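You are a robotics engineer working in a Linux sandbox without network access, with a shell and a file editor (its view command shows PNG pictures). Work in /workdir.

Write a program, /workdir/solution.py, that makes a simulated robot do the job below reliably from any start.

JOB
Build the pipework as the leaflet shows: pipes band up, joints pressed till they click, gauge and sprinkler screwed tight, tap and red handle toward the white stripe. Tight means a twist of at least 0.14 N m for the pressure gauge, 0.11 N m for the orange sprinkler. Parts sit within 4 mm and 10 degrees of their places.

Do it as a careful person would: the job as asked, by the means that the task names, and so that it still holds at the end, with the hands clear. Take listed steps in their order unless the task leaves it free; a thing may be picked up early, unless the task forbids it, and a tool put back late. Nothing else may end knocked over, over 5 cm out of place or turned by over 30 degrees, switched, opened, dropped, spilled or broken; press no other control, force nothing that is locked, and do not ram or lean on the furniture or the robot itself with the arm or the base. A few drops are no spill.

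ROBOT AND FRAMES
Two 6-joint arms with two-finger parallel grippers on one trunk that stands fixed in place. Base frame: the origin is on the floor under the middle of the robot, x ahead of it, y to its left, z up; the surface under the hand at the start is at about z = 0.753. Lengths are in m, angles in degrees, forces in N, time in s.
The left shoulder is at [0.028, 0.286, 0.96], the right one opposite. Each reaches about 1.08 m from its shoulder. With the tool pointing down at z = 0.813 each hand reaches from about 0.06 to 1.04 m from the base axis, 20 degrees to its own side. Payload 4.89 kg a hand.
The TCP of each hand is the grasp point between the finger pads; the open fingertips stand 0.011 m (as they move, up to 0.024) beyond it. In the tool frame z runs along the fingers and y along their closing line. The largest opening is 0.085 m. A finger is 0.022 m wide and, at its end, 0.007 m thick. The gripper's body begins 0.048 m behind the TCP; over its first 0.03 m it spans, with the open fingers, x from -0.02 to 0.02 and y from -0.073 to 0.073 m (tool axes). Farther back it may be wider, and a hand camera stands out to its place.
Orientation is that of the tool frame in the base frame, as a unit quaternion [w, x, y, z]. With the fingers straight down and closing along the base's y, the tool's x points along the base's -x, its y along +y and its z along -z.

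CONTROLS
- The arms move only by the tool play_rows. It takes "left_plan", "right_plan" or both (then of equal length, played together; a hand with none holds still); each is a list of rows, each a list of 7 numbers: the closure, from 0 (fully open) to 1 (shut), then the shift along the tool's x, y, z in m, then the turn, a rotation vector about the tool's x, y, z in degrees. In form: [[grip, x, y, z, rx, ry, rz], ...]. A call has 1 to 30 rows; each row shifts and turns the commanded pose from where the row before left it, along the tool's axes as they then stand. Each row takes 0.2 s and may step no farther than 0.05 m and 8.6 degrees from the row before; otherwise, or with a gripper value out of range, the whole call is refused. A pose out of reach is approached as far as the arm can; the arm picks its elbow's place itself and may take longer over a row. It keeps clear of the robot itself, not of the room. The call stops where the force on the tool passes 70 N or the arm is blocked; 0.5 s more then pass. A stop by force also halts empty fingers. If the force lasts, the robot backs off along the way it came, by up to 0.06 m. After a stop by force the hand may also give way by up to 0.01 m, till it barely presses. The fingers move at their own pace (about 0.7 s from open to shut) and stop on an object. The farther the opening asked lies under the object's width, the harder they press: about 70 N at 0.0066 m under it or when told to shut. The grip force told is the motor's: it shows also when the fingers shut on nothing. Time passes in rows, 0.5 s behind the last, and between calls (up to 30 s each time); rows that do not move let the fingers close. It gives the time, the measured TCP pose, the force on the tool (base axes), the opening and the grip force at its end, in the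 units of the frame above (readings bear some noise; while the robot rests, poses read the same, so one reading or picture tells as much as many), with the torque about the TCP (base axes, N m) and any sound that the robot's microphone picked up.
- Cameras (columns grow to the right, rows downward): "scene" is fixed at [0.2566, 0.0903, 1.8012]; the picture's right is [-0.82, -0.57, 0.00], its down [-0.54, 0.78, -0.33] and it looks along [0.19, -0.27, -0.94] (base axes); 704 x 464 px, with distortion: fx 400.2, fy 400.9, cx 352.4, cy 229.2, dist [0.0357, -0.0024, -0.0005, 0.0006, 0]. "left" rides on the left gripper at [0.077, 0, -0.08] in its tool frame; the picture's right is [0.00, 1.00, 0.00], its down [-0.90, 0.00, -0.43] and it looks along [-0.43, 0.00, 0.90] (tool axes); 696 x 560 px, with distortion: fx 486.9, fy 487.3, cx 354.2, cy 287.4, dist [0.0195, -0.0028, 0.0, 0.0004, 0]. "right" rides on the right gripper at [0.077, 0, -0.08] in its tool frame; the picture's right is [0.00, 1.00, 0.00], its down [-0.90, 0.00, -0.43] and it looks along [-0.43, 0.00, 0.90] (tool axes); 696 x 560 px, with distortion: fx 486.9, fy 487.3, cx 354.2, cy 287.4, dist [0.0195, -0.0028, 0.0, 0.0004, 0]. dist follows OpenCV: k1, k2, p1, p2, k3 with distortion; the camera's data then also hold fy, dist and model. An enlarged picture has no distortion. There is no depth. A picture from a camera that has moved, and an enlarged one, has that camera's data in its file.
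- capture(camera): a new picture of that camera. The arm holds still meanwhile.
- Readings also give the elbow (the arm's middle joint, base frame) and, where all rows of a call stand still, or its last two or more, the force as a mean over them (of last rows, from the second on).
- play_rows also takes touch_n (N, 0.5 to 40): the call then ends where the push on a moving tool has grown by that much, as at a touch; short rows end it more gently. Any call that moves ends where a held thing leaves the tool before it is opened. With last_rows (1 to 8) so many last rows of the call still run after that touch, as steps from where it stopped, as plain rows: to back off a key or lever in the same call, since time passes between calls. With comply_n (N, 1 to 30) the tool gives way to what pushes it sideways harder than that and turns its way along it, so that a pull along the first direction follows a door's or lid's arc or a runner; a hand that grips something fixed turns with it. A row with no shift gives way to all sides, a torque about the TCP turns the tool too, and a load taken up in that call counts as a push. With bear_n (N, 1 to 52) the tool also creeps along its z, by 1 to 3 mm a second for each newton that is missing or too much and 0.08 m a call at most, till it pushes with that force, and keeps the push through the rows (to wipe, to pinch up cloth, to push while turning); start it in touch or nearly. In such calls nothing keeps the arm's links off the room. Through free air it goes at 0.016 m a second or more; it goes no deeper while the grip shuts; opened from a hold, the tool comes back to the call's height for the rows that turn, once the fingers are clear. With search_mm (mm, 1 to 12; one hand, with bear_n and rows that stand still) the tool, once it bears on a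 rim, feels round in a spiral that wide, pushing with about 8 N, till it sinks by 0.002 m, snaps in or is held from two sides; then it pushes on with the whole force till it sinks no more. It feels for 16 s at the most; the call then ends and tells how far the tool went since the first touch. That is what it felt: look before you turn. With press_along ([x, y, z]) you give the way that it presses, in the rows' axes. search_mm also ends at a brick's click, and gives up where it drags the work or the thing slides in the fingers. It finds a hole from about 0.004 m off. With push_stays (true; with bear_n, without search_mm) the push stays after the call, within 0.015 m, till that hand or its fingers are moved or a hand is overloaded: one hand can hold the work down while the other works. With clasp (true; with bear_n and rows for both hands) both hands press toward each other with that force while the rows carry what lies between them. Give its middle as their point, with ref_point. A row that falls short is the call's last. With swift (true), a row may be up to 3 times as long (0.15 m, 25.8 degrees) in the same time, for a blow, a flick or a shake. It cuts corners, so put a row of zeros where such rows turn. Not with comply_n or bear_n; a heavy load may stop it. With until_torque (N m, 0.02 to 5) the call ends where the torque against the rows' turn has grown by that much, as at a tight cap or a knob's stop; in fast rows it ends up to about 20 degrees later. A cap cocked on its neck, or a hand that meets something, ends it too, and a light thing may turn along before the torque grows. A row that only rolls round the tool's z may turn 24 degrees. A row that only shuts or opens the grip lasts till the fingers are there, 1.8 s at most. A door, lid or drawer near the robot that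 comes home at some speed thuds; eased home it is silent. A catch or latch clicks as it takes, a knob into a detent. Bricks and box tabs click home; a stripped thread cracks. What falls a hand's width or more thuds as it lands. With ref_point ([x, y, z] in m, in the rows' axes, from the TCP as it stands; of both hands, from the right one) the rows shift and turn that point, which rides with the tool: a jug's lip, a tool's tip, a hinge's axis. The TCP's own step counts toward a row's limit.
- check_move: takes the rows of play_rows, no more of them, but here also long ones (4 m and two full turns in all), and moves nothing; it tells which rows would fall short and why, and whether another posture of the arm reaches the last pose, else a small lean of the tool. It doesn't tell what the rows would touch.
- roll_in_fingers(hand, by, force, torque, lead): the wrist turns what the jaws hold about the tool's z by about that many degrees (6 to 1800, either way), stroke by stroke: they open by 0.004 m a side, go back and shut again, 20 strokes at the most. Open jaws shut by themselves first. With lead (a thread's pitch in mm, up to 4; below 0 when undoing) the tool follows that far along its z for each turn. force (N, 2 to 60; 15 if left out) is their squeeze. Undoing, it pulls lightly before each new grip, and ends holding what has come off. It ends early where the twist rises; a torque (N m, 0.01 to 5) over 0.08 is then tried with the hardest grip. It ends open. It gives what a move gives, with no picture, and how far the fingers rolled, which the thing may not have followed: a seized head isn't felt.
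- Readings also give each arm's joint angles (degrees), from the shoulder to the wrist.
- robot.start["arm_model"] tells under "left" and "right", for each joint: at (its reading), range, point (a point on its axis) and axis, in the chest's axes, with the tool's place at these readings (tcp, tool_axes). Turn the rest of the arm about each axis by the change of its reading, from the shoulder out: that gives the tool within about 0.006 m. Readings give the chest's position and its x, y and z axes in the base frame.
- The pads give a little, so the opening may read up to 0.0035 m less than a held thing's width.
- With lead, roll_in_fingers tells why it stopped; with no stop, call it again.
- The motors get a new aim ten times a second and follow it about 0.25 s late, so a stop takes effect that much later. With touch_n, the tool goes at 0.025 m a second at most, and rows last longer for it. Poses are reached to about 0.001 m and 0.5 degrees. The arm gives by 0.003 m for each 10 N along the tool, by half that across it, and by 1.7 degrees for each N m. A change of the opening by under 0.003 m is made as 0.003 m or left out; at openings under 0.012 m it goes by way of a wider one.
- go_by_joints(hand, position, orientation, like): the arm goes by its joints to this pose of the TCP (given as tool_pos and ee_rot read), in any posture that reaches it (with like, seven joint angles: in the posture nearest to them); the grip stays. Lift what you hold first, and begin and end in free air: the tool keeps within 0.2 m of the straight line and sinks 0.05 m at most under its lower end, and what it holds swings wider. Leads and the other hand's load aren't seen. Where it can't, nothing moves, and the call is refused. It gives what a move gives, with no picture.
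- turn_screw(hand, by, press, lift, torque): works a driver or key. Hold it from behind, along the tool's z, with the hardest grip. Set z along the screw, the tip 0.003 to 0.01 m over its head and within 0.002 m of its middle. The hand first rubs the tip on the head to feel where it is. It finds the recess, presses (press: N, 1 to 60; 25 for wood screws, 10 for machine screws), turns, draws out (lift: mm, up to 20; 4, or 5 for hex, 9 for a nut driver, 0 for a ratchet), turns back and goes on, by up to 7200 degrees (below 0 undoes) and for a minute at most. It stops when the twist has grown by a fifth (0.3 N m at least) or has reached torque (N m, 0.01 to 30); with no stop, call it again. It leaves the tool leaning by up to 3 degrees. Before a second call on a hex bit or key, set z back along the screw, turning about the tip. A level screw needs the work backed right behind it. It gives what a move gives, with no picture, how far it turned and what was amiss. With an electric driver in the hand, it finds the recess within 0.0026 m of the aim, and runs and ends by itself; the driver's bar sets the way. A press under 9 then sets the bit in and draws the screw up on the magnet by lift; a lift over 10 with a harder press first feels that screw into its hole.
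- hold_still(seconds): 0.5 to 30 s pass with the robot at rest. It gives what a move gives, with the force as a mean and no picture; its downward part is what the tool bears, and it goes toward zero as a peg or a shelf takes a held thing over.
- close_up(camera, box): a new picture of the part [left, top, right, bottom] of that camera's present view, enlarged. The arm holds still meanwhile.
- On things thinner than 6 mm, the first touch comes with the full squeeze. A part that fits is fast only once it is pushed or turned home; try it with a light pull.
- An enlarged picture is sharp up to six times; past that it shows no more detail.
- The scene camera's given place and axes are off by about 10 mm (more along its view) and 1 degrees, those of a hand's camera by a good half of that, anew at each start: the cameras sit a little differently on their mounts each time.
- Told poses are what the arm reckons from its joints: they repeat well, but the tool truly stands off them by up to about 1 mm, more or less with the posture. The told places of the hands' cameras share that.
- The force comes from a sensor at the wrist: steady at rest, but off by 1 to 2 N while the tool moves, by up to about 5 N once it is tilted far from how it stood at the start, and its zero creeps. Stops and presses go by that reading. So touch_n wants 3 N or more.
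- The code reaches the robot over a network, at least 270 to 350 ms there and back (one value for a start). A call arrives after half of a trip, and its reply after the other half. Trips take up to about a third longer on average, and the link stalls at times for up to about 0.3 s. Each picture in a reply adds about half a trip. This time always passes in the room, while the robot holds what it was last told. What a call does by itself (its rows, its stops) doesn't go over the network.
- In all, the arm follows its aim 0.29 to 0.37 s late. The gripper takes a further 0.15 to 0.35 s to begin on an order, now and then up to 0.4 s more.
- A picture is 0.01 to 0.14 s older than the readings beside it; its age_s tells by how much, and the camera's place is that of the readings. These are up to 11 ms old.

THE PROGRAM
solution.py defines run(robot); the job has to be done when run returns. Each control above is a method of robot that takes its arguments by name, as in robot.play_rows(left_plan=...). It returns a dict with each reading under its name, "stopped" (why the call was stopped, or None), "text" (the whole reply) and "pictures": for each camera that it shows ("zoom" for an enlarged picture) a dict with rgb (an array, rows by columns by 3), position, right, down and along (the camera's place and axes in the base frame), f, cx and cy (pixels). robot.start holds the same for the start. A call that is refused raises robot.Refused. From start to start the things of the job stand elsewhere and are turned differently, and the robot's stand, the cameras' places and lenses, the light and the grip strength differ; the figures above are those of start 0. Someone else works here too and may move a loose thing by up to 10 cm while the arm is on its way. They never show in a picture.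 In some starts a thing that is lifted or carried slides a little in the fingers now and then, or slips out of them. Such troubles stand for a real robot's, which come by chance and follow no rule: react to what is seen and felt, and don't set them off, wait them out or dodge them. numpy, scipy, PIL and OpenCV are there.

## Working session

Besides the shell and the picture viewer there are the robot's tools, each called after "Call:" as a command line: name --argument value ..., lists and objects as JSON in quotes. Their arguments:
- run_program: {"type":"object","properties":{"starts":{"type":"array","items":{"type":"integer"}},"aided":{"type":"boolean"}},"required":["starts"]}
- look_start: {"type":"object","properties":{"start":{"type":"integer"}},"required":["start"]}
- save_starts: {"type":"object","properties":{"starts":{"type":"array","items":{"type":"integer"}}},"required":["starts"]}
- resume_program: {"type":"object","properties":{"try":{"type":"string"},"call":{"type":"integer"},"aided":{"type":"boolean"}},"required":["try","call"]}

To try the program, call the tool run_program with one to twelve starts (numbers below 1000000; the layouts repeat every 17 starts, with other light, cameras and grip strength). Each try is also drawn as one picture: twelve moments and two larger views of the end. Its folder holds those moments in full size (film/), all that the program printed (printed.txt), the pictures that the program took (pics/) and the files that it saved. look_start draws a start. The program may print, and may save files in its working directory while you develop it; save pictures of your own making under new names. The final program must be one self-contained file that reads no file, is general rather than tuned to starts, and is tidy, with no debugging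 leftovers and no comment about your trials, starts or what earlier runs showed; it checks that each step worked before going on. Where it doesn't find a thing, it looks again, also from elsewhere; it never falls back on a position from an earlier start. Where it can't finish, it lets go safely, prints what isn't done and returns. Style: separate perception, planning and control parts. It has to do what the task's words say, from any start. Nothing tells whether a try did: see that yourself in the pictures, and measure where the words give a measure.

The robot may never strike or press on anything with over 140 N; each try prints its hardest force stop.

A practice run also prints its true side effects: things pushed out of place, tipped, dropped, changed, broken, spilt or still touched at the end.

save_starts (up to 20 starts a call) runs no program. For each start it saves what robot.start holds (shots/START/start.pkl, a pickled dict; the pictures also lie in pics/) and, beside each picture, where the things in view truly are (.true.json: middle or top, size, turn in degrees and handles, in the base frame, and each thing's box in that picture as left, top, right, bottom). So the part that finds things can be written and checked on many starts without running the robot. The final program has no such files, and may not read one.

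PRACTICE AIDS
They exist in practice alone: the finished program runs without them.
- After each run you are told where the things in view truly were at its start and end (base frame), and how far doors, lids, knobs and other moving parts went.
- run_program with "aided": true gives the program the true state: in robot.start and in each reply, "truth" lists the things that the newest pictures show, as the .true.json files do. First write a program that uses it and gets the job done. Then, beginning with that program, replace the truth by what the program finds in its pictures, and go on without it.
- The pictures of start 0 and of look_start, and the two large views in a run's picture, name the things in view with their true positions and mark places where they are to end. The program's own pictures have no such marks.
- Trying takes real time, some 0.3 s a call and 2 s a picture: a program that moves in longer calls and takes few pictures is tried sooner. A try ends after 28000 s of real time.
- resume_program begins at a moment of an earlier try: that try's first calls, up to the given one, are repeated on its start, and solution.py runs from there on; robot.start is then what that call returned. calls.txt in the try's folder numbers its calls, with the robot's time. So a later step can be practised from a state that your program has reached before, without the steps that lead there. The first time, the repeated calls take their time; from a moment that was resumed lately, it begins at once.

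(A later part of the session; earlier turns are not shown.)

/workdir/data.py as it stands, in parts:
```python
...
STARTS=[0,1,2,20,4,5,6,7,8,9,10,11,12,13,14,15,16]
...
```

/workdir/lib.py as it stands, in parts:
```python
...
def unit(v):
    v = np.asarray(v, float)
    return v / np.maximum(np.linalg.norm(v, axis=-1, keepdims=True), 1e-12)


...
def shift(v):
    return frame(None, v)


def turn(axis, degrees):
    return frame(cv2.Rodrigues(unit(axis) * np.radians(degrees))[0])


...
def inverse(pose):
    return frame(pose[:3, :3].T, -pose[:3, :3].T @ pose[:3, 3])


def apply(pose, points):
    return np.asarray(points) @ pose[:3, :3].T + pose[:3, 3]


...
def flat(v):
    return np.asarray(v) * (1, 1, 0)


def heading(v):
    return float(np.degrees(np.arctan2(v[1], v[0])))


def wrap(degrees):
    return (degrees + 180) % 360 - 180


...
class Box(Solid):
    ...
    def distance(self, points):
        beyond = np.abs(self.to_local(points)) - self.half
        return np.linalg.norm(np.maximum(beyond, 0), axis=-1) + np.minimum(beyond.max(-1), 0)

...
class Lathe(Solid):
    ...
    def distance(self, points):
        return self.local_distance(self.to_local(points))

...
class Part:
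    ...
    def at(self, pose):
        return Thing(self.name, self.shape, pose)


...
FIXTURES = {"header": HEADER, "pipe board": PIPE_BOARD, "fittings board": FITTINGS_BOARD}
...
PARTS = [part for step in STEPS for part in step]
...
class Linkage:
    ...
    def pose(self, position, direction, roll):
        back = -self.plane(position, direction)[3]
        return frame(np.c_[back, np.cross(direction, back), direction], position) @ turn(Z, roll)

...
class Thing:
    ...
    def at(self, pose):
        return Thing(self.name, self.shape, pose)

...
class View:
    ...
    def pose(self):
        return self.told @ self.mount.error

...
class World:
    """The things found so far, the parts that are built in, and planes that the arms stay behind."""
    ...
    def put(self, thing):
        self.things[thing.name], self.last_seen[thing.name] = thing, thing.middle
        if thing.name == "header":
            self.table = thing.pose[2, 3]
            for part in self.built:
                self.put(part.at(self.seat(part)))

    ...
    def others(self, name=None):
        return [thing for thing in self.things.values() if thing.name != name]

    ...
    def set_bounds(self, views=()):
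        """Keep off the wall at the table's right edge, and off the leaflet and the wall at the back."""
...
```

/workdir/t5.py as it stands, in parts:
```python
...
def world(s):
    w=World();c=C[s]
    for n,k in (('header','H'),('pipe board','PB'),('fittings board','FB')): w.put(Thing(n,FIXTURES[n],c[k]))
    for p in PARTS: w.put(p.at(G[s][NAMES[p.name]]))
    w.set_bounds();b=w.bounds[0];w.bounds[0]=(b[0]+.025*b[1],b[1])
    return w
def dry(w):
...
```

```bash
cd /workdir; ./tw 023 | cut -c1-200; for d in runs/023_*; do echo $d $(grep -c snap $d/log.txt) $(grep -c crack $d/log.txt) $(grep -c thud $d/log.txt) $(grep -c push_home $d/log.txt) $(grep -c set_down $d/log.txt) $(grep -c '^ *[0-9]* *[0-9]* drag' $d/log.txt) $(grep -c search_mm $d/log.txt) $(tail -1 $d/log.txt); done; tail -25 /tmp/t5.txt | cut -c1-200
```

```text
221 T 0 0 11 15 18 18 20 22 24 2 1
221 T 1 0 15 16 16 21 21 2 1
222 T -1 -2 10 13 15 16 16 19 22 23 -2 -2
222 T 0 -1 12 13 14 16 17 18 18 -1 -2
223 T 1 1 13 15 17 19 20 23 24 1 0
223 T 0 1 12 15 15 17 20 1 0
224 T 0 0 14 16 19 19 20 24 25 0 -1
224 T 0 1 10 14 14 14 16 18 19 -1 -2
225 T -1 0 17 20 20 22 25 -1 -2
225 T -1 0 14 14 17 19 1 -1
226 T 0 -1 11 16 16 15 18 19 23 24 0 -2
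226 T -2 1 16 18 -2 -1
227 T -1 -1 13 13 14 18 18 21 24 1 -2
227 T 2 1 15 18 18 19 20 20 0 -1
228 T -1 -1 11 11 14 15 18 20 21 25 0 -4
228 T -1 0 9 9 11 13 14 15 17 19 -1 -3
229 T -2 -2 16 17 19 20 24 -1 -2
229 T -1 0 12 14 14 16 18 1 -1
230 T -1 -2 10 12 15 15 19 19 22 24 0 -1
230 T -2 -2 13 10 13 16 16 -2 -2
231 T 0 0 11 14 15 16 19 21 22 25 1 0
231 T 1 1 16 12 19 18 17 18 20 0 -1
237 T 1 1 17 18 20 23 25 0 -1
237 T -1 -2 9 11 13 14 16 18 -1 -2
runs/023_start221 11 0 0 0 2 0 4 376 971 end cpu 41.262748355
runs/023_start222 11 0 0 0 4 0 1 399 1024 end cpu 45.664499895
runs/023_start223 11 0 0 0 3 0 2 388 1016 end cpu 51.152110938
runs/023_start224 11 0 0 0 3 0 2 377 976 end cpu 42.808946358
runs/023_start225 11 0 0 0 2 0 0 342 922 end cpu 41.841897849
runs/023_start226 11 0 0 0 4 0 1 398 1035 end cpu 50.034916931
runs/023_start227 11 0 0 0 2 0 2 348 949 end cpu 41.957280357
runs/023_start228 11 0 0 0 2 0 1 365 960 end cpu 43.490150745
runs/023_start229 11 0 0 0 5 0 2 436 1099 end cpu 51.43053966
runs/023_start230 11 0 0 0 4 0 2 373 975 end cpu 48.714961948
runs/023_start231 11 0 0 0 3 0 2 362 948 end cpu 46.760586942
runs/023_start237 11 0 0 0 5 0 2 408 1087 end cpu 47.2309205
0 True  DRAG socket 98 sock^(m6 t30 s42 w30) redu~(m7 t0 s96 w29) redu^(m4 t35 s62 w29) 6.6s
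1 True  sock^(m6 t30 s61 w30) redu~(m4 t5 s90 w44) redu^(m5 t35 s62 w29) spri^(m7 t30 s62 w29) tap:r1/s14 5.2s
2 True  redu^(m6 t30 s65 w29) 2.9s
20 True  sock~(m7 t0 s90 w30) sock^(m5 t30 s60 w30) redu~(m6 t0 s95 w29) redu^(m7 t35 s62 w29) tap:r1/s14 5.0s
4 True  sock^(m6 t50 s42 w30) redu^(m6 t35 s61 w29) 3.7s
5 True  sock~(m6 t1 s90 w38) sock^(m5 t30 s60 w30) redu~(m7 t0 s96 w29) redu^(m4 t40 s57 w29) 8.0s
6 True  black pipe:l3/s14 redu~(m7 t0 s97 w29) redu^(m6 t35 s62 w29) riser:l3/s14 sprinkler:r3/s0 5.6s
7 True  redu^(m3 t35 s60 w29) yellow pipe:l3/s14 3.0s
8 True  green pipe:l3/s14 black pipe:r7/s0 sock~(m6 t20 s70 w30) sock^(m5 t30 s60 w30) DRAG reducer 27 redu~(m3 t12 s97 w29) redu^(m7 t35 s62 w29) riser:l3/s14 182.0s
9 True  sock~(m7 t20 s109 w30) sock^(m6 t30 s60 w30) redu~(m7 t0 s95 w29) redu^(m6 t35 s62 w29) 6.5s
10 True  sock^(m4 t30 s61 w30) redu~(m4 t0 s95 w29) redu^(m7 t35 s62 w29) spri^(m6 t30 s60 w29) 5.3s
11 True  sock^(m4 t32 s42 w30) redu^(m7 t35 s62 w29) spri^(m7 t30 s61 w29) 4.1s
12 True  sock~(m4 t20 s90 w38) sock^(m4 t30 s60 w30) redu~(m7 t0 s98 w29) redu^(m6 t40 s57 w29) sprinkler:r1/s0 7.0s
13 True  cap:r3/s14 sock^(m6 t30 s59 w30) redu^(m6 t35 s61 w29) sprinkler:l7/s0 3.5s
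14 True  sock~(m7 t0 s90 w30) sock^(m7 t30 s60 w30) redu~(m7 t0 s96 w29) redu^(m5 t35 s62 w29) spri^(m6 t30 s61 w29) 6.1s
15 True  sock~(m4 t12 s90 w30) sock^(m6 t30 s60 w30) redu~(m4 t12 s97 w29) redu^(m6 t35 s62 w29) spri^(m6 t30 s62 w29) 6.4s
16 True  valve:r1/s14 sock~(m5 t12 s89 w30) sock^(m5 t50 s40 w30) redu^(m6 t30 s65 w29) tap^(m6 t0 s0 w29) tap:l3/s14 4.8s
```

```bash
cd /workdir && cat src/10_geometry.py src/20_parts.py
```

```text
import contextlib
import functools
import itertools
import re
from dataclasses import dataclass, replace

import cv2
import numpy as np
from scipy.spatial.transform import Rotation

# ======================================================================================
# Geometry
# ======================================================================================

MM = 0.001
X, Y, Z = np.eye(3)


def unit(v):
    v = np.asarray(v, float)
    return v / np.maximum(np.linalg.norm(v, axis=-1, keepdims=True), 1e-12)


def frame(rotation=None, position=(0, 0, 0)):
    pose = np.eye(4)
    if rotation is not None:
        pose[:3, :3] = rotation
    pose[:3, 3] = position
    return pose


def shift(v):
    return frame(None, v)


def turn(axis, degrees):
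    return frame(cv2.Rodrigues(unit(axis) * np.radians(degrees))[0])


def turn_about(point, axis, degrees):
    return shift(point) @ turn(axis, degrees) @ shift(-np.asarray(point))


def inverse(pose):
    return frame(pose[:3, :3].T, -pose[:3, :3].T @ pose[:3, 3])


def apply(pose, points):
    return np.asarray(points) @ pose[:3, :3].T + pose[:3, 3]


def angle_between(a, b):
    return float(np.degrees(np.arccos(np.clip(unit(a) @ unit(b), -1, 1))))


def swing(a, b):
    """The shortest turn that takes direction a to direction b."""
    axis = np.cross(unit(a), unit(b))
    if np.linalg.norm(axis) < 1e-9:
        axis = np.cross(a, X if abs(unit(a)[0]) < 0.9 else Y)
    return turn(axis, angle_between(a, b))


def rotation_vector(rotation):
    return Rotation.from_matrix(rotation[:3, :3]).as_rotvec(degrees=True)


def gap(a, b):
    """Distance and angle between two poses."""
    step = inverse(a) @ b
    return np.linalg.norm(step[:3, 3]), np.linalg.norm(rotation_vector(step))


def raised(pose, height):
    return shift(height * Z) @ pose


def flat(v):
    return np.asarray(v) * (1, 1, 0)


def heading(v):
    return float(np.degrees(np.arctan2(v[1], v[0])))


def wrap(degrees):
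    return (degrees + 180) % 360 - 180


def spread(length, step):
    """Evenly spaced fractions that sample a length about every step."""
    count = max(1, int(round(length / step)))
    return (np.arange(count) + 0.5) / count


def ray_spans(origins, directions, low, high):
    """Where rays enter and leave an axis-aligned box."""
    slope = 1 / np.where(np.abs(directions) < 1e-9, 1e-9, directions)
    a, b = (low - origins) * slope, (high - origins) * slope
    return np.maximum(np.minimum(a, b).max(1), 0), np.maximum(a, b).min(1)


class Solid:
    """A simple body with its own frame. Edges are rows of point, tangent and outward."""

    pose = np.eye(4)

    def to_local(self, points):
        return (points - self.pose[:3, 3]) @ self.pose[:3, :3]

    def to_parent(self, rows):
        rows = rows @ self.pose[:3, :3].T
        rows[:, 0] += self.pose[:3, 3]
        return rows


class Box(Solid):
    """A block given by its x, y and z ranges in mm."""

    def __init__(self, x, y, z, colour=None, pose=np.eye(4)):
        low, high = np.sort(np.array([x, y, z], float), axis=1).T * MM
        self.pose, self.half, self.colour = pose @ shift((low + high) / 2), (high - low) / 2, colour

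    def corners(self):
        return apply(self.pose, self.half * list(itertools.product((-1, 1), repeat=3)))

    def lattice(self, step, margin=0.0):
        """Points all over the block, its edges included, when it is grown by a margin."""
        half = self.half + margin
        lines = [np.linspace(-1, 1, int(np.ceil(2 * size / step)) + 1) for size in half]
        points = np.stack(np.meshgrid(*lines), -1).reshape(-1, 3)
        return apply(self.pose, half * points[np.abs(points).max(1) == 1])

    def distance(self, points):
        beyond = np.abs(self.to_local(points)) - self.half
        return np.linalg.norm(np.maximum(beyond, 0), axis=-1) + np.minimum(beyond.max(-1), 0)

    def hides(self, points, eye):
        start = self.to_local(points)
        enter, leave = ray_spans(start, self.to_local(eye) - start, -self.half, self.half)
        return enter < np.minimum(leave, 1)

    def edges(self, eye, step):
        eye, axes, rows = self.to_local(eye), np.eye(3), [np.zeros((0, 3, 3))]
        for along, a, b in ((0, 1, 2), (1, 0, 2), (2, 0, 1)):
            for sa, sb in itertools.product((-1, 1), repeat=2):
                facing = sa * eye[a] > self.half[a] or sb * eye[b] > self.half[b]
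                sliver = self.half[along] < MM or (sb < 0 and self.half[b] < MM)
                if facing and not sliver:
                    outward = sa * axes[a] + sb * axes[b]
                    places = 2 * spread(2 * self.half[along], step)[:, None] - 1
                    points = (outward + places * axes[along]) * self.half
                    rows.append(np.stack(np.broadcast_arrays(points, axes[along], outward), 1))
        return self.to_parent(np.concatenate(rows))

    def surface(self, step):
        axes, rows = np.eye(3), []
        for normal, a, b in ((0, 1, 2), (1, 0, 2), (2, 0, 1)):
            u, v = np.meshgrid(*[2 * spread(2 * self.half[k], step) - 1 for k in (a, b)])
            face = u.reshape(-1, 1) * axes[a] + v.reshape(-1, 1) * axes[b]
            for outward in (axes[normal], -axes[normal]):
                rows.append(np.stack(np.broadcast_arrays((face + outward) * self.half, outward), 1))
        rows = self.to_parent(np.concatenate(rows))
        return rows, [self.colour] * len(rows)


class Lathe(Solid):
    """A turned body. Its outline (radius, height in mm, and a colour where that changes)
    runs up the outside and back down the inside."""

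    CELL, BORDER = 0.2 * MM, 12 * MM

    def __init__(self, outline, origin=(0, 0, 0), axis=Z):
        self.pose = shift(np.array(origin) * MM) @ swing(Z, axis)
        self.starts = np.array([vertex[:2] for vertex in outline], float) * MM
        self.ends = np.roll(self.starts, -1, axis=0)
        self.normals = unit(self.ends - self.starts) @ np.array([[0, -1], [1, 0]])
        self.colours = list(itertools.accumulate(
            (vertex[2] if len(vertex) > 2 else None for vertex in outline), lambda a, b: b or a))
        radius, top = self.starts.max(0)
        self.low = np.array([-radius, -radius, self.starts[:, 1].min()])
        self.high = np.array([radius, radius, top])
        self.corner = np.array([0, self.low[2] - self.BORDER])
        size = ((np.array([radius, top]) + self.BORDER - self.corner) / self.CELL).astype(int)
        section = np.zeros(size[::-1], np.uint8)
        cv2.fillPoly(section, [np.round((self.starts - self.corner) / self.CELL).astype(int)], 1)
        self.field = self.CELL * (cv2.distanceTransform(1 - section, cv2.DIST_L2, 5)
                                  - cv2.distanceTransform(section, cv2.DIST_L2, 5))

    def local_distance(self, local):
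        column = np.hypot(local[..., 0], local[..., 1]) / self.CELL + 0.5
        row = (local[..., 2] - self.corner[1]) / self.CELL + 0.5
        near_row = np.clip(row, 0, self.field.shape[0] - 1)
        near_column = np.minimum(column, self.field.shape[1] - 1)
        beyond = np.hypot(row - near_row, column - near_column) * self.CELL
        return self.field[near_row.astype(int), near_column.astype(int)] + beyond

    def distance(self, points):
        return self.local_distance(self.to_local(points))

    def hides(self, points, eye):
        start = self.to_local(points)
        way = unit(self.to_local(eye) - start)
        enter, leave = ray_spans(start, way, self.low, self.high)
        hidden = enter < leave
        if hidden.any():
            span = (leave - enter)[hidden]
            reach = enter[hidden, None] + span[:, None] * spread(span.max(), 1.3 * MM)
            samples = start[hidden, None] + reach[..., None] * way[hidden, None]
            hidden[hidden] = (self.local_distance(samples) < -0.2 * MM).any(1)
        return hidden

    @staticmethod
    def ring(radius, step):
        angles = 2 * np.pi * spread(2 * np.pi * radius, step)
        return np.stack([np.cos(angles), np.sin(angles), 0 * angles], 1)

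    def edges(self, eye, step):
        eye, rows = self.to_local(eye), [np.zeros((0, 3, 3))]
        for k in range(len(self.starts)):
            rows += self.crease(k, eye, step) + self.flanks(k, eye, step)
        return self.to_parent(np.concatenate(rows))

    def crease(self, k, eye, step):
        """The circle at one corner of the outline, where it can show as an edge."""
        (radius, height), before, after = self.starts[k], self.normals[k - 1], self.normals[k]
        if radius < MM:
            return []
        radial = self.ring(radius, step)
        sight = np.stack([radial @ eye - radius, np.full(len(radial), eye[2] - height)], 1)
        sharp = before @ after < 0.5 or self.colours[k] != self.colours[k - 1]
        shows = (np.logical_or if sharp else np.logical_xor)(sight @ before > 0, sight @ after > 0)
        radial, outward = radial[shows], unit(before + after)
        return [np.stack([radius * radial + height * Z, radial[:, [1, 0, 2]] * (-1, 1, 0),
                          outward[0] * radial + outward[1] * Z], 1)]

    def flanks(self, k, eye, step):
        """The two silhouette lines of one outer band of the outline."""
        start, end, normal = self.starts[k], self.ends[k], self.normals[k]
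        length = np.linalg.norm(end - start)
        if normal[0] < 0.3 or length < 0.6 * step:
            return []
        cosine = (normal @ start - normal[1] * eye[2]) / (normal[0] * np.hypot(*eye[:2]) + 1e-9)
        if abs(cosine) >= 1:
            return []
        line, rows = start + spread(length, step)[:, None] * (end - start), []
        for sign in (-1, 1):
            angle = np.arctan2(eye[1], eye[0]) + sign * np.arccos(cosine)
            plane = np.array([[np.cos(angle), np.sin(angle), 0], Z])
            rows.append(np.stack(np.broadcast_arrays(line, (end - start) / length, normal), 1) @ plane)
        return rows

    def surface(self, step):
        rows, colours = [], []
        for start, end, normal, colour in zip(self.starts, self.ends, self.normals, self.colours):
            if max(start[0], end[0]) == 0:
                continue
            for fraction in spread(np.linalg.norm(end - start), step):
                radius, height = start + fraction * (end - start)
                radial = self.ring(radius, step)
                rows.append(np.stack([radius * radial + height * Z,
                                      normal[0] * radial + normal[1] * Z], 1))
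                colours += [colour] * len(radial)
        return self.to_parent(np.concatenate(rows)), colours


class Shape:
    """A rigid thing made of solids, with points spread over its skin. Faint solids show no edges."""

    def __init__(self, *solids, faint=(), step=2.5 * MM):
        self.solids, self.distinct, self.step = solids + faint, solids, step
        skins = [solid.surface(step) for solid in self.solids]
        rows = np.concatenate([rows for rows, _ in skins])
        exposed = self.distance(rows[:, 0] + 0.5 * MM * rows[:, 1]) > 0
        self.points, self.normals = rows[exposed, 0], rows[exposed, 1]
        self.colours = np.concatenate([colours for _, colours in skins])[exposed]
        self.hull = np.concatenate([self.points] + [solid.lattice(step) for solid in self.solids
                                                    if isinstance(solid, Box)])
        self.middle = (self.points.min(0) + self.points.max(0)) / 2
        self.radius = np.linalg.norm(self.points - self.middle, axis=1).max()
        self.height = self.points[:, 2].max()
        self.round = len(self.solids) == 1 and isinstance(solids[0], Lathe)

    def distance(self, points):
        return np.min([solid.distance(points) for solid in self.solids], axis=0)

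    def hides(self, points, eye):
        return np.any([solid.hides(points, eye) for solid in self.solids], axis=0)

    def edges(self, eye, step):
        """The edges that can be seen from eye, all in the shape's frame."""
        rows = np.concatenate([solid.edges(eye, step) for solid in self.distinct])
        return rows[~self.hides(rows[:, 0] + 0.5 * MM * rows[:, 2], eye)]
# ======================================================================================
# The kit and the leaflet's plan (sizes in mm; a part's z is up as it is built in)
# ======================================================================================

OUTLETS = (-112.5, -37.5, 37.5, 112.5)
OUTLET_HEIGHT = 62.6


def rod(radius, start, end, colour):
    way = np.subtract(end, start)
    length = np.linalg.norm(way)
    return Lathe([(0, 0, colour), (radius, 0), (radius, length), (0, length)], start, way)


def mouth(colour):
    """The bevelled lower end with which a fitting slips over a pipe."""
    return [(11, 2.3, "bevel"), (13.2, 0, colour), (14.5, 0)]


def dome(radius, height):
    return [(radius * a, height + radius * b) for a, b in ((1, 0), (0.866, 0.5), (0.5, 0.866), (0, 1))]


def header_shape():
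    solids = [Box((-149.6, 149.6), (-54.7, 54.7), (3.4, 9.6), "blue"),
              Box((-146.4, 146.4), (-51.3, -32.7), (9.1, 9.9), "white")]
    for x in OUTLETS:
        solids += [rod(14.6, (x - 27, 0, 30), (x + 27, 0, 30), "grey"),
                   Lathe([(0, 30, "grey"), (14.6, 30), (14.6, OUTLET_HEIGHT), (12.2, OUTLET_HEIGHT, "bevel"),
                          (11, OUTLET_HEIGHT - 2, "bore"), (11, 44.6), (0, 44.6)], (x, 0, 0))]
    return Shape(*solids, step=5 * MM)


def pipe_shape(length, band):
    return Shape(Lathe([(8.8, 0, "grey"), (10.8, 0.5), (10.8, length - 32, band),
                        (10.8, length - 20, "grey"), (10.8, length - 0.5), (8.8, length, "bore")]))


HEADER = header_shape()
PIPE_BOARD = Shape(Box((-110, 110), (-90, 90), (0, 10.3), "wood"),
                   Box((-100, 100), (-80, 80), (10.3, 26.6), "wood"), step=6 * MM)
FITTINGS_BOARD = Shape(Box((-110, 110), (-120, 120), (0.5, 10.3), "wood"), step=6 * MM,
                       faint=(Box((-91, -49), (-26, 16), (10, 23.5), "wood"),
                              rod(10, (-70, 75, 10), (-70, 75, 28), "wood"),
                              rod(14.6, (65, 85, 10), (65, 85, 31), "wood"),
                              rod(10, (65, 85, 31), (65, 85, 47), "wood"),
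                              rod(7, (65, 25, 10), (65, 25, 50), "wood")))
RISER = Shape(Lathe([(5.5, 0, "white"), (7.8, 0), (7.8, 62, "brass"), (7.8, 75), (5.8, 75, "bevel")]),
              step=2 * MM)
CAP = Shape(Lathe([*mouth("grey"), (14.5, 20.5), (10.5, 26), (0, 26, "bore"), (0, 18), (11, 18)]))
SOCKET = Shape(Lathe([*mouth("grey"), (15.2, 25.8), (13.7, 25.8, "brass"), (13.7, 38.2), (11.5, 38.2),
                      (11.5, 25.2, "bevel"), (9, 25.2, "bore"), (11, 18)]))
REDUCER = Shape(Lathe([*mouth("white"), (14.5, 18.2), (11.5, 27.2), (11.5, 44), (9.2, 44, "bevel"),
                       (8, 42, "bore"), (8, 22), (11, 18)]))
SPRINKLER = Shape(Lathe([(8, 0, "orange"), (14.6, 0), (14.6, 16.8), (7, 20.8), (4.4, 21.3), (4.4, 29),
                         (14, 34.3), (14, 34.9), (0, 36), (0, 12), (8, 12)]))
GAUGE = Shape(Lathe([(0, 0, "brass"), (10, 0), (10, 12), (13, 12), (13, 17, "black"), (21, 17.5),
                     (22.5, 20), (22.5, 38.2), (20.3, 39, "white"), (0, 39)]))
VALVE = Shape(Lathe([*mouth("white"), (14.5, 18.5), (18, 23), (18, 39), (14.5, 43.5), (14.5, 62),
                     (12.2, 62, "bevel"), (11, 60, "bore")]),
              rod(7.5, (0, -14, 31), (0, -27, 31), "white"),
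              Box((-4.5, 4.5), (-36.2, -26.5), (6.2, 55.2), "red"))
TAP = Shape(Lathe([*mouth("grey"), *dome(14.5, 33), (0, 18, "bore"), (11, 18)]),
            Lathe([(0, -8, "grey"), (12, -4), (14.6, 0), (14.6, 25.8, "mint"), (14.6, 33.6), (11.5, 33.6),
                   (11.5, 45.3), (14.2, 50.3), (14.2, 70.2), (10.5, 76.5), (8.8, 76.5), *dome(8.8, 84)],
                  (0, 0, 33), -Y),
            Lathe([(0, 33, "mint"), (11.3, 33), (11.3, 52), (12.8, 54), (12.8, 57), (8.5, 57, "green"),
                   (8, 68), (0, 71)], (0, -60.5, 0)),
            Box((-3.8, 3.8), (-85, -36), (63.3, 72.1), "green"),
            Lathe([(0, -8.8, "mint"), (4.4, -7.6), (7.6, -4.4), (8.8, 0), *dome(8.8, 12.2)],
                  (0, -84, 33), (0, -11, -5)),
            Lathe([(0, 0, "mint"), (7, 0), (8, 10), (9.8, 10), (9.8, 15), (8.8, 16), *dome(8.8, 28)],
                  (0, -105.5, -4.6), (0, 0.31, 1)), step=3 * MM)


def place(x, y, z):
    return shift(np.array([x, y, z]) * MM)


@dataclass(frozen=True, eq=False)
class Part:
    name: str
    shape: Shape
    board: str  # the board that it is stocked on
    holders: list  # where it may stand on that board
    base: str  # what it goes on
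    rim: np.ndarray  # where its foot meets that base, in the base's frame
    tip_height: float  # where the fingertips end when it is taken from above
    waists: list  # where it may be taken when it lies
    depth: float = 18  # how far it goes past the rim
    twist: float = 0  # the twist that makes it tight, in N m, if it is screwed on
    lean: float = 0  # how it tips about its x when it stands on level ground
    droop: float = 0  # how far its top dips when it lies on level ground

    @property
    def seat(self):
        return self.rim @ place(0, 0, -self.depth)

    def at(self, pose):
        return Thing(self.name, self.shape, pose)


def on_axis(*heights):
    return [(0, 0, height) for height in heights]


def pipe(band, length, base, rim):
    return Part(f"{band} pipe", pipe_shape(length, band), "pipe board", PIPE_HOLES, base, rim,
                length - 30, on_axis(length - 28, length - 12, 18))


def outlet(number):
    return place(OUTLETS[number], 0, OUTLET_HEIGHT + 0.6)


FIXTURES = {"header": HEADER, "pipe board": PIPE_BOARD, "fittings board": FITTINGS_BOARD}
DECKS = {"header": 9.8 * MM, "pipe board": 26.8 * MM, "fittings board": 10.8 * MM}
PIPE_HOLES = [place(x, y, 11.3) for x in (-70, 0, 70) for y in (-50, 50)]

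# The leaflet's steps. In the header's frame the stripe, the handle and the spout are all toward -y.
STEPS = [
    [pipe("red", 80, "header", outlet(0)), pipe("blue", 70, "header", outlet(1)),
     pipe("green", 110, "header", outlet(2)), pipe("black", 95, "header", outlet(3))],
    [Part("valve", VALVE, "fittings board", [place(-70, 75, 13)], "red pipe", place(0, 0, 80), 45, on_axis(31)),
     Part("socket", SOCKET, "fittings board", [], "blue pipe", place(0, 0, 70), 8, on_axis(18)),
     Part("reducer", REDUCER, "fittings board", [], "green pipe", place(0, 0, 110), 27, on_axis(14.5), droop=7),
     Part("cap", CAP, "fittings board", [place(-70, -80, 11.3)], "black pipe", place(0, 0, 95), 4, on_axis(14))],
    [Part("gauge", GAUGE, "fittings board", [place(-70, -5, 12)], "socket", place(0, 0, 38), 18, on_axis(27),
          depth=12.4, twist=0.14)],
    [pipe("yellow", 60, "valve", place(0, 0, 62)),
     Part("riser", RISER, "pipe board", PIPE_HOLES, "reducer", place(0, 0, 44), 45, on_axis(47, 60, 18))],
    [Part("sprinkler", SPRINKLER, "fittings board", [], "riser", place(0, 0, 75), 3, on_axis(14.5),
          depth=11, twist=0.11, droop=2)],
    [Part("tap", TAP, "fittings board", [place(65, 85.3, 31.6)], "yellow pipe", place(0, 0, 60), 8,
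          [(0, -60.5, 66)], lean=-3.4)],
]
PARTS = [part for step in STEPS for part in step]
```

View /workdir/runs/023_start224/film.png

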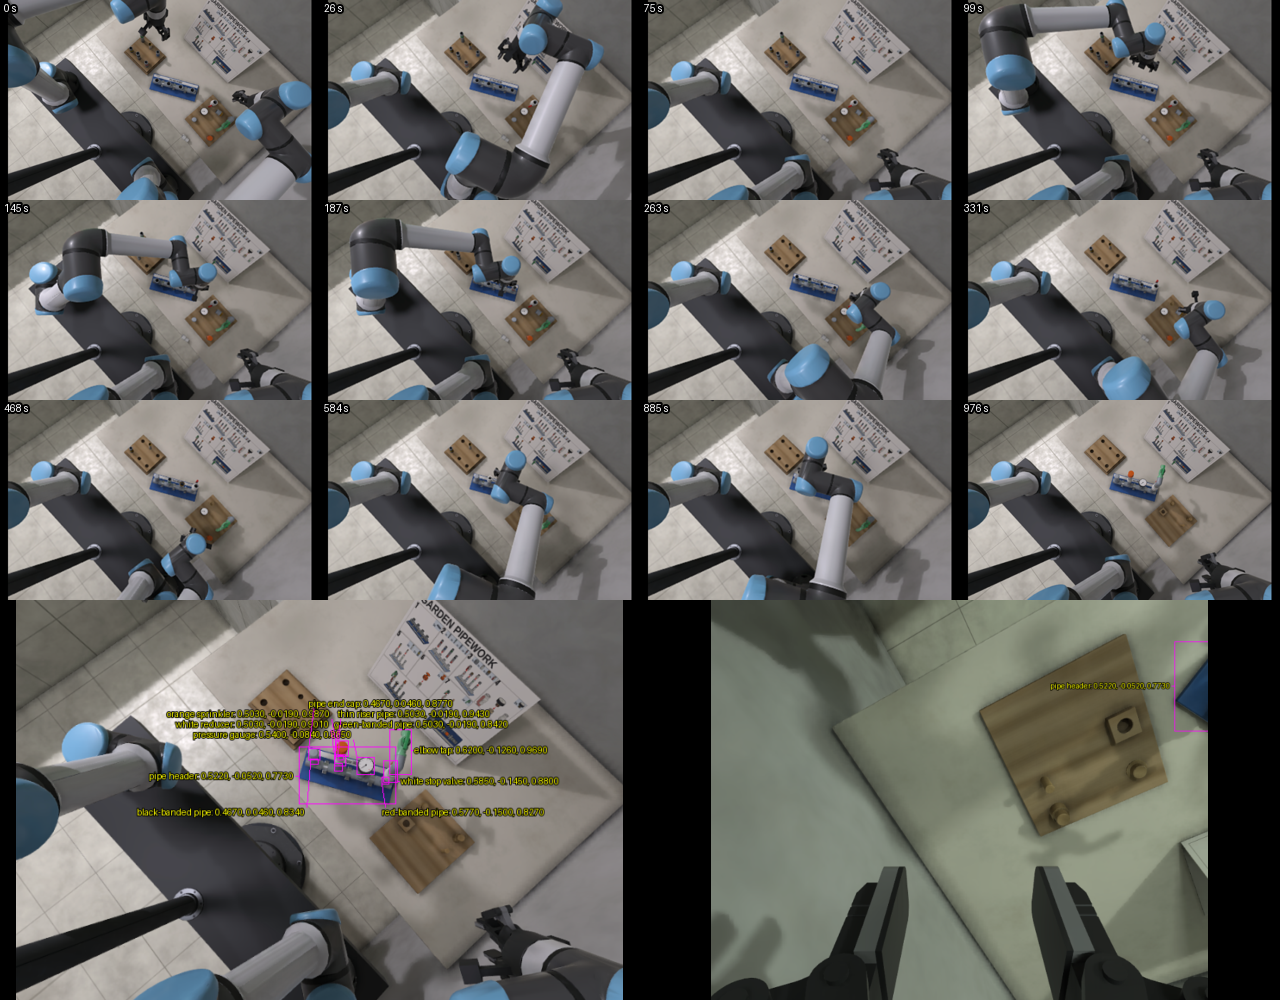

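```bash
cd /workdir && cat t5.py t7.py; head -20 t8.py; cat data.py; ls shots
```

```text
# offline planning dry run on the 17 layouts
from data import *
import time,sys
G=pickle.load(open('gt.pkl','rb'));C=pickle.load(open('cal.pkl','rb'))
NAMES={'red pipe':'red-banded pipe','blue pipe':'blue-banded pipe','green pipe':'green-banded pipe','black pipe':'black-banded pipe','yellow pipe':'yellow-banded pipe','riser':'thin riser pipe','valve':'white stop valve','tap':'elbow tap','gauge':'pressure gauge','cap':'pipe end cap','socket':'threaded socket','reducer':'white reducer','sprinkler':'orange sprinkler'}
st=pickle.load(open('shots/0/start.pkl','rb'))
LK={sd:Linkage(st['arm_model'][sd],np.array(st['chest position'])) for sd in('left','right')}
def world(s):
    w=World();c=C[s]
    for n,k in (('header','H'),('pipe board','PB'),('fittings board','FB')): w.put(Thing(n,FIXTURES[n],c[k]))
    for p in PARTS: w.put(p.at(G[s][NAMES[p.name]]))
    w.set_bounds();b=w.bounds[0];w.bounds[0]=(b[0]+.025*b[1],b[1])
    return w
def dry(w):
    at={sd:parking(LK[sd],w.bounds) for sd in LK};line=''
    def pl(sd,wo=None): return Planner(w,LK[sd],LK['left' if sd=='right' else 'right'],at[sd],wo)
    def choose(pend):
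        for t in (Planner.direct_grasp,Planner.staging_grasp,Planner.dragging):
            for k in (0,1):
                for p in pend:
                    sd=('left','right')[(p.board!='pipe board')^k];g=t(pl(sd,p.name),p)
                    if g: return p,sd,k,g
    for step in STEPS:
        for it in range(14):
            pend=[p for p in step if p not in w.built]
            if not pend: break
            ch=choose(pend)
            if not ch: return False,line+f' STUCK {[p.name for p in pend]}'
            p,sd,k,g=ch
            if isinstance(g,tuple):
                t=w[p.name];way=g[1];w.put(t.at(shift(.8*DRAG*way)@t.pose));t=w[p.name];T=pl(sd,p.name).terrain;q=t.points;hh=T.heights[T.cells(q)];hh=np.where(hh>q[:,2].min()+.002,w.table,hh);w.put(t.at(raised(t.pose,(hh-q[:,2]).max())));line+=f' DRAG {p.name} {heading(way):.0f}';continue
            at[sd]=g.tool(plumb(w[p.name]));w.forget(p.name);P=pl(sd);sp=P.mounting(g)
            if sp is not None:
                w.built.append(p);w.put(p.at(w.seat(p)));at[sd]=g.tool(w.seat(p)@sp)
                if g.merit<4 or k or g.slant>1: line+=f' {p.name}:{sd[0]}{g.merit:.0f}/s{g.slant:.0f}'
            else:
                d=P.staging(g)
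                if d is None: return False,line+f' NODEST {p.name}'
                line+=f' {p.name[:4]}{"^~"[int(d[2,2]<.5)]}{sd[0] if k else ""}(m{g.merit:.0f} t{angle_between(at[sd][:3,2],-Z):.0f} s{g.slant:.0f} w{g.width/MM:.0f})';w.put(p.at(d));at[sd]=g.tool(d)
        else: return False,line+' LOOP'
    return True,line
if __name__=='__main__':
  for s in [int(a) for a in sys.argv[1:]] or STARTS:
    t0=time.time();print(s,*dry(world(s)),f'{time.time()-t0:.1f}s')
# Monte Carlo: drop a part near its carry path, dry-run the planner.  t7.py count [part names]
from t5 import *
from scipy.spatial import ConvexHull
def rest(shape,rng):
    P=shape.points;P=P[ConvexHull(P).vertices]-P.mean(0);d=unit(rng.normal(size=3))
    for s in np.geomspace(.25,.002,150):
        c=unit(d+s*rng.normal(size=(20,3)));c=np.r_[c,[d]];d=c[(P@c.T).max(0).argmin()]
    return turn(Z,rng.uniform(0,360))@swing(d,-Z)
def case(seed,p):
    rng=np.random.default_rng(seed);w=world(STARTS[seed%17])
    step=[s for s in STEPS if p in s][0]
    for q in PARTS[:PARTS.index(step[-1])+1]:
        if q is not p: w.built.append(q);w.put(q.at(w.seat(q)))
    a,b=w[p.name].middle,w.seat(p)[:3,3];w.forget(p.name);T=Terrain(w.others(),w.table)
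    def ok(t):
        h=T.heights[T.cells(t.points)];low=t.points[:,2]<t.points[:,2].min()+.001
        return (h<t.points[:,2]+.0012).all() and (h[low]>t.points[low,2]-.003).all() and within(w.bounds,t.points,.005)
    while 1:
        R=rest(p.shape,rng);c=a+rng.uniform(0,1)*(b-a)+rng.normal(size=3)*.06
        t=p.at(shift(c)@R@shift(-p.shape.middle));z=T.heights[T.cells(c)]
        if z>w.table+.03: continue
        t=t.at(raised(t.pose,z-t.points[:,2].min()))
        if ok(t): break
    if p.shape.round and abs(t.axis[2])<.8 and rng.uniform()<.7:
        way=unit(np.cross(t.axis,Z))*rng.choice([-1,1])*MM
        for k in range(70):
            if ok(t.at(shift(way)@t.pose)): t=t.at(shift(way)@t.pose)
    w.put(t);return w
def solve(w,p):
    import t5
    t5.STEPS=[[p]];return dry(w)
if __name__=='__main__':
  for p in PARTS:
    if sys.argv[2:] and p.name.split()[0] not in sys.argv[2:]: continue
    bad=[];t0=time.time();n=0;dr=0
    for seed in range(int(sys.argv[1])):
        w=case(seed,p);tilt=angle_between(w[p.name].axis,Z);good,line=solve(w,p);n+=line.count('(m');dr+='DRAG' in line
        if not good: bad.append(f'{seed}:t{tilt:.0f}'+('D'*min(2,line.count('DRAG')))+'~'*min(2,line.count('~'))+line.split(' [')[0].split()[-1][:2])
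    print(f'{p.name} moves {n} drags {dr} {time.time()-t0:.0f}s FAIL',*bad,flush=True)
# draw MC cases: t8.py name:seed ...
from t7 import *
PN={p.name.split()[0]:p for p in PARTS};ims=[]
for a in sys.argv[1:]:
    n,seed=a.split(':');p=PN[n];w=case(int(seed),p);t=w[p.name];T=Terrain(w.others(),w.table)
    g=grid(t.middle,.12,.001);N=int(len(g)**.5);h=(T.heights[T.cells(g)]-w.table).reshape(N,N)
    im=cv2.applyColorMap(np.uint8(255*np.clip(h/.2,0,1)**.5),cv2.COLORMAP_TURBO)
    cnt=[len(Planner(w,LK[s],LK[o],parking(LK[s],w.bounds),p.name).grasps(p,t)) for s,o in (('left','right'),('right','left'))]
    im=np.ascontiguousarray(im.transpose(1,0,2)[::-1,::-1]);cv2.putText(im,f'{a} {t.middle[0]:.2f} {t.middle[1]:.2f} {cnt}',(2,12),0,.4,(255,255,255));ims.append(im)
cv2.imwrite('v/a.jpg',tile(ims,4))
from meas import *
import glob
STARTS=[0,1,2,20,4,5,6,7,8,9,10,11,12,13,14,15,16]
def load(s):
    d=glob.glob(f'/workdir/runs/01[23]_start{s}')[0]
    LOG,T,start=pickle.load(open(d+'/log.pkl','rb'))
    M={'left':Mount(),'right':Mount()}
    V=[]
    for e in LOG:
        v=View(e['pic'],M[e['side']],e['tool'],e['w']);v.tag=e['tag'];v.side=e['side'];V.append(v)
    return V,T,start
def tpose(t,z=None): return shift([*t['centre'][:2],t['foot_top_z'][0] if z is None else z])@turn(Z,t['yaw'])
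def fixtures(T): return [Thing(n,s,tpose(T[n])) for n,s in (('pipe header',HEADER),('pipe board',PIPE_BOARD),('fittings board',FITTINGS_BOARD))]
def p6(E): return np.round(np.r_[E[:3,3]/MM,rotation_vector(E)],2)
np.set_printoptions(suppress=True,linewidth=200,precision=3)
def shapes():
    import lib
    return {'red-banded pipe':pipe_shape(80,'red'),'blue-banded pipe':pipe_shape(70,'blue'),'green-banded pipe':pipe_shape(110,'green'),'black-banded pipe':pipe_shape(95,'black'),'yellow-banded pipe':pipe_shape(60,'yellow'),
 'thin riser pipe':RISER,'white stop valve':VALVE,'elbow tap':TAP,'pressure gauge':GAUGE,'pipe end cap':CAP,'threaded socket':SOCKET,'white reducer':REDUCER,'orange sprinkler':SPRINKLER}
SH=shapes()
def tthing(t):
    sh=SH[t['name']];R=turn(Z,t['yaw'])@turn(X,t['tilt'] if t['tilt']>3 else 0)
    return Thing(t['name'],sh,shift(t['centre'])@R@shift(-sh.middle))
def loadcal(s):
    V,T,st=load(s);C=pickle.load(open('/workdir/cal.pkl','rb'))[s]
    for v in V: v.mount.error=C[v.side]
    H,PB,FB=fixtures(T)
    return V,T,[H.at(C['H']),PB.at(C['PB']),FB.at(C['FB'])]
0
1
10
1005
11
12
13
14
15
16
17
18
2
20
4
5
6
7
8
9
```

```bash
cd /workdir && cat src/25_body.py
```

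```text
# ======================================================================================
# The robot's body
# ======================================================================================

FULL_OPENING = 85 * MM
ROLL_LIMIT = 173
ARM_RADIUS = 0.075
CAMERA_PLACE = np.array([0.077, 0, -0.08])
CAMERA_SIGHT = unit([-0.43, 0, 0.903])
CAMERA_PITCH = angle_between(CAMERA_SIGHT, Z)


def pointing_down(yaw, pitch=0.0):
    """A tool orientation; at yaw 0 the camera is on the robot's side of the fingers."""
    return turn(Z, yaw) @ turn(Y, 180 + pitch)


def looking_at(target, distance, yaw, pitch=CAMERA_PITCH):
    """The tool pose from which the hand's camera faces a target; by default from straight above."""
    rotation = pointing_down(yaw, pitch)
    return shift(target - apply(rotation, CAMERA_PLACE + distance * CAMERA_SIGHT)) @ rotation


def fingertip_reach(opening):
    """How far the fingertips stand beyond the TCP; they swing on links as they close."""
    return np.sqrt(0.057 ** 2 - (opening / 2 - 0.0045) ** 2) - 0.032


@functools.cache
def pad_solids(opening_mm):
    inner, tip = opening_mm / 2, fingertip_reach(opening_mm * MM) / MM
    return [Box((-11, 11), (side * inner, side * (inner + 7.2)), (tip - 37.5, tip)) for side in (-1, 1)]


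@functools.cache
def hand_solids(opening_mm):
    """Pads, linkage, palm, camera and wrist as blocks in the tool frame."""
    inner, tip = opening_mm / 2, fingertip_reach(opening_mm * MM) / MM
    solids = list(pad_solids(opening_mm))
    for side in (-1, 1):
        solids += [Box((-8, 8), (side * (inner + 5), side * (inner + 14)), (tip - 45, tip - 7)),
                   Box((-16, 16), (side * (inner + 1), side * (inner + 16)), (tip - 56, tip - 38)),
                   Box((-14, 14), (side * (inner + 16), side * (inner + 33)), (tip - 62, tip - 46)),
                   Box((-19, 19), (side * 0.7 * inner, side * (0.6 * inner + 49)), (-55, tip - 56))]
    span = 66 + 0.2 * inner
    return solids + [Box((-20, 20), (-span, span), (-100, -48)),
                     Box((-54, 40), (-40, 40), (-170, -84)),
                     Box((40, 99), (-16, 16), (-125, -76)),
                     Box((-44, 44), (-44, 44), (-300, -170))]


@functools.cache
def hand_hull(opening_mm):
    """Points around the hand; all but the pads get some room to spare."""
    solids = hand_solids(opening_mm)
    return np.concatenate([solid.lattice(4 * MM) for solid in solids[:2]]
                          + [solid.lattice(7 * MM, 1.5 * MM) for solid in solids[2:10]]
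                          + [solid.lattice(10 * MM, 4 * MM) for solid in solids[10:13]]
                          + [solid.lattice(18 * MM, 6 * MM) for solid in solids[13:]])


class Linkage:
    """Where an arm's joints lie for a tool pose, with the elbow up and the wrist outward."""

    def __init__(self, model, chest):
        _, shoulder, _, elbow, wrist, knuckle, _ = np.array(model["point"]) + chest
        across = np.array(model["axis"][1])
        self.root = np.array(model["point"][0]) + chest
        self.upper = np.linalg.norm(elbow - self.root)
        self.fore = np.linalg.norm(wrist - elbow)
        self.offset = (knuckle - wrist) @ across
        to_tool = np.array(model["tcp"]) + chest - knuckle
        self.outward = abs(to_tool @ model["axis"][5])
        self.stem = abs(to_tool @ model["axis"][6])

    def plane(self, position, direction):
        """The hand's root, the arm's forward and sideways directions, and the wrist's axis."""
        hub = position - self.stem * direction
        away = hub - self.root
        lean = np.arcsin(np.clip(self.offset / np.hypot(*away[:2]), -1, 1))
        forward, aside, _ = turn(Z, heading(away) - np.degrees(lean))[:3, :3].T
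        return hub, forward, aside, unit(np.cross(direction, aside))

    def roll(self, pose):
        """The last joint's angle."""
        axis = self.plane(pose[:3, 3], pose[:3, 2])[3]
        return float(np.degrees(np.arctan2(axis @ pose[:3, 1], -axis @ pose[:3, 0])))

    def pose(self, position, direction, roll):
        back = -self.plane(position, direction)[3]
        return frame(np.c_[back, np.cross(direction, back), direction], position) @ turn(Z, roll)

    def chain(self, pose):
        """Points along the arm from the elbow to the hand, or None outside the comfortable range."""
        hub, forward, aside, axis = self.plane(pose[:3, 3], pose[:3, 2])
        knuckle = hub - self.outward * axis
        wrist = knuckle - self.offset * aside
        out, up = (wrist - self.root) @ forward, wrist[2] - self.root[2]
        span = np.hypot(out, up)
        if (out < 0.16 or span > self.upper + self.fore - 0.012
                or abs(pose[:3, 2] @ aside) > 0.88 or abs(self.roll(pose)) > ROLL_LIMIT):
            return None
        rise = np.arctan2(up, out) + np.arccos(
            (self.upper ** 2 + span ** 2 - self.fore ** 2) / (2 * self.upper * span))
        elbow = self.root + self.upper * (np.cos(rise) * forward + np.sin(rise) * Z)
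        return np.concatenate([np.linspace(elbow, wrist, 9), np.linspace(wrist, knuckle, 4),
                               np.linspace(knuckle, hub, 3)])

    def reaches(self, position):
        return self.chain(self.pose(position, -Z, 0)) is not None

    def between(self, start, end, fractions):
        """Poses on a straight path that keeps the last joint off its ends."""
        rolls = self.roll(start), self.roll(end)
        return [self.pose(start[:3, 3] + f * (end[:3, 3] - start[:3, 3]),
                          unit(start[:3, 2] + f * (end[:3, 2] - start[:3, 2])),
                          rolls[0] + f * (rolls[1] - rolls[0])) for f in fractions]
```

```bash
cd /workdir && export OMP_NUM_THREADS=1 && cat > /tmp/a.py <<'E'
import sys;sys.path.insert(0,'/workdir')
from t5 import *
for s in STARTS:
    w=world(s);H,P,F=(w[n].pose for n in FIXTURES)
    r=unit(flat(P[:3,3]-F[:3,3]));a=heading(r)-90;R=shift(H[:3,3])@turn(Z,a)
    f=lambda M:f'{(inverse(R)@M)[:2,3].round(3)} {wrap(heading(M[:3,0])-a):.0f}'
    print(s,H[:2,3].round(3),f'{a:.0f} hd {wrap(heading(H[:3,0])-a):.0f} P',f(P),'F',f(F),*[ (apply(inverse(F),w[n].middle)[:2]*1e3).round() for n in('socket','reducer','sprinkler')])
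E
python3 /tmp/a.py
```

```text
0 [ 0.598 -0.173] -1 hd -140 P [-0.014  0.332] -83 F [-0.014 -0.274] -90 [ -64. -137.] [ -34. -150.] [ 95. -71.]
1 [0.664 0.101] 19 hd -107 P [-0.016  0.323] -110 F [-0.016 -0.292] -95 [10. 14.] [ 86. -56.] [  20. -144.]
2 [0.481 0.055] 8 hd 70 P [0.031 0.309] -73 F [ 0.031 -0.31 ] -90 [ 1. 76.] [-13. -58.] [ 92. -67.]
20 [ 0.521 -0.051] -1 hd 120 P [0.017 0.29 ] -89 F [ 0.017 -0.308] -94 [-2. 65.] [ -16. -162.] [ 69. -85.]
4 [ 0.622 -0.085] 2 hd 49 P [0.007 0.306] -92 F [ 0.007 -0.302] -96 [ 92. -90.] [  41. -178.] [ -45. -138.]
5 [0.598 0.061] 5 hd 90 P [0.072 0.315] -76 F [ 0.072 -0.297] -94 [ 8. 84.] [  -5. -107.] [ 39. -61.]
6 [ 0.699 -0.098] 5 hd -38 P [-0.019  0.34 ] -88 F [-0.019 -0.293] -92 [-0. 75.] [103. -65.] [  36. -138.]
7 [ 0.667 -0.063] 10 hd 132 P [0.012 0.335] -85 F [ 0.012 -0.271] -93 [-0. 75.] [  53. -163.] [ -39. -139.]
8 [ 0.677 -0.197] -5 hd -41 P [-0.01   0.301] -113 F [-0.01  -0.285] -99 [-13.  79.] [ 4. 19.] [ 36. -78.]
9 [0.571 0.138] 15 hd -77 P [0.003 0.345] -90 F [ 0.003 -0.296] -93 [-5. 58.] [  2. -58.] [  77. -117.]
10 [0.583 0.145] 15 hd 160 P [-0.045  0.276] -93 F [-0.045 -0.291] -93 [-15.  66.] [138. -13.] [  36. -168.]
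11 [0.625 0.101] 13 hd 140 P [-0.025  0.303] -84 F [-0.025 -0.299] -91 [  -5. -139.] [ -2. -79.] [  58. -169.]
12 [0.63  0.029] 16 hd -1 P [-0.038  0.271] -90 F [-0.038 -0.285] -96 [14. 66.] [ 66. -91.] [ -12. -136.]
13 [0.649 0.175] 12 hd -18 P [-0.002  0.241] -96 F [-0.002 -0.306] -92 [-25. -86.] [ 59. -91.] [  4. -14.]
14 [0.663 0.04 ] 2 hd 11 P [-0.034  0.301] -77 F [-0.034 -0.231] -84 [100. -62.] [-12.  20.] [  74. -173.]
15 [0.607 0.129] 14 hd 158 P [0.006 0.322] -71 F [ 0.006 -0.281] -90 [-10.  82.] [-15.  39.] [ -41. -174.]
16 [0.646 0.1  ] 9 hd -147 P [-0.038  0.309] -103 F [-0.038 -0.335] -95 [ -40. -136.] [  50. -182.] [-8.  2.]
```

```bash
cd /workdir && export OMP_NUM_THREADS=1 && cat > t12.py <<'E'
# Monte Carlo over made-up layouts: t12.py from to
from t5 import *
def layout(seed):
    rng=np.random.default_rng(seed);U=rng.uniform;src=world(STARTS[seed%17])
    while 1:
        y=U(-.21,.19);R=shift([U(.47,.71),y,0])@turn(Z,7+45*y+U(-7,7));dx=U(-.05,.06)
        z=lambda n:src[n].pose[2,3]
        new={'header':R@shift([0,0,z('header')])@turn(Z,U(0,360)),'pipe board':R@shift([dx,U(.24,.35),z('pipe board')])@turn(Z,U(-114,-68)),'fittings board':R@shift([dx,-U(.23,.34),z('fittings board')])@turn(Z,U(-99,-83))}
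        if max(p[0,3] for p in new.values())>.73: continue
        w=World()
        for n in FIXTURES: w.put(src[n].at(new[n]))
        for p in PARTS: w.put(p.at(new[p.board]@inverse(src[p.board].pose)@src[p.name].pose))
        if min(w['header'].distance(t.points).min() for t in w.others('header'))>.02: break
    w.set_bounds();b=w.bounds[0];w.bounds[0]=(b[0]+.02*b[1],b[1]);return w
if __name__=='__main__':
  for s in range(int(sys.argv[1]),int(sys.argv[2])):
    w=layout(s);H=w['header'].pose;t0=time.time();ok,line=dry(w);print(s,H[:2,3].round(2),f'{heading(H[:3,0]):.0f}',ok,f'{time.time()-t0:.0f}s',line,flush=True)
E
(timeout 3000 python3 t12.py 0 60 > /tmp/t12a.txt 2>&1 &); (timeout 3000 python3 t12.py 60 120 > /tmp/t12b.txt 2>&1 &); sleep 570; cat /tmp/t12?.txt | wc -l; grep -h False /tmp/t12?.txt | cut -c1-300
```

```text
102
```

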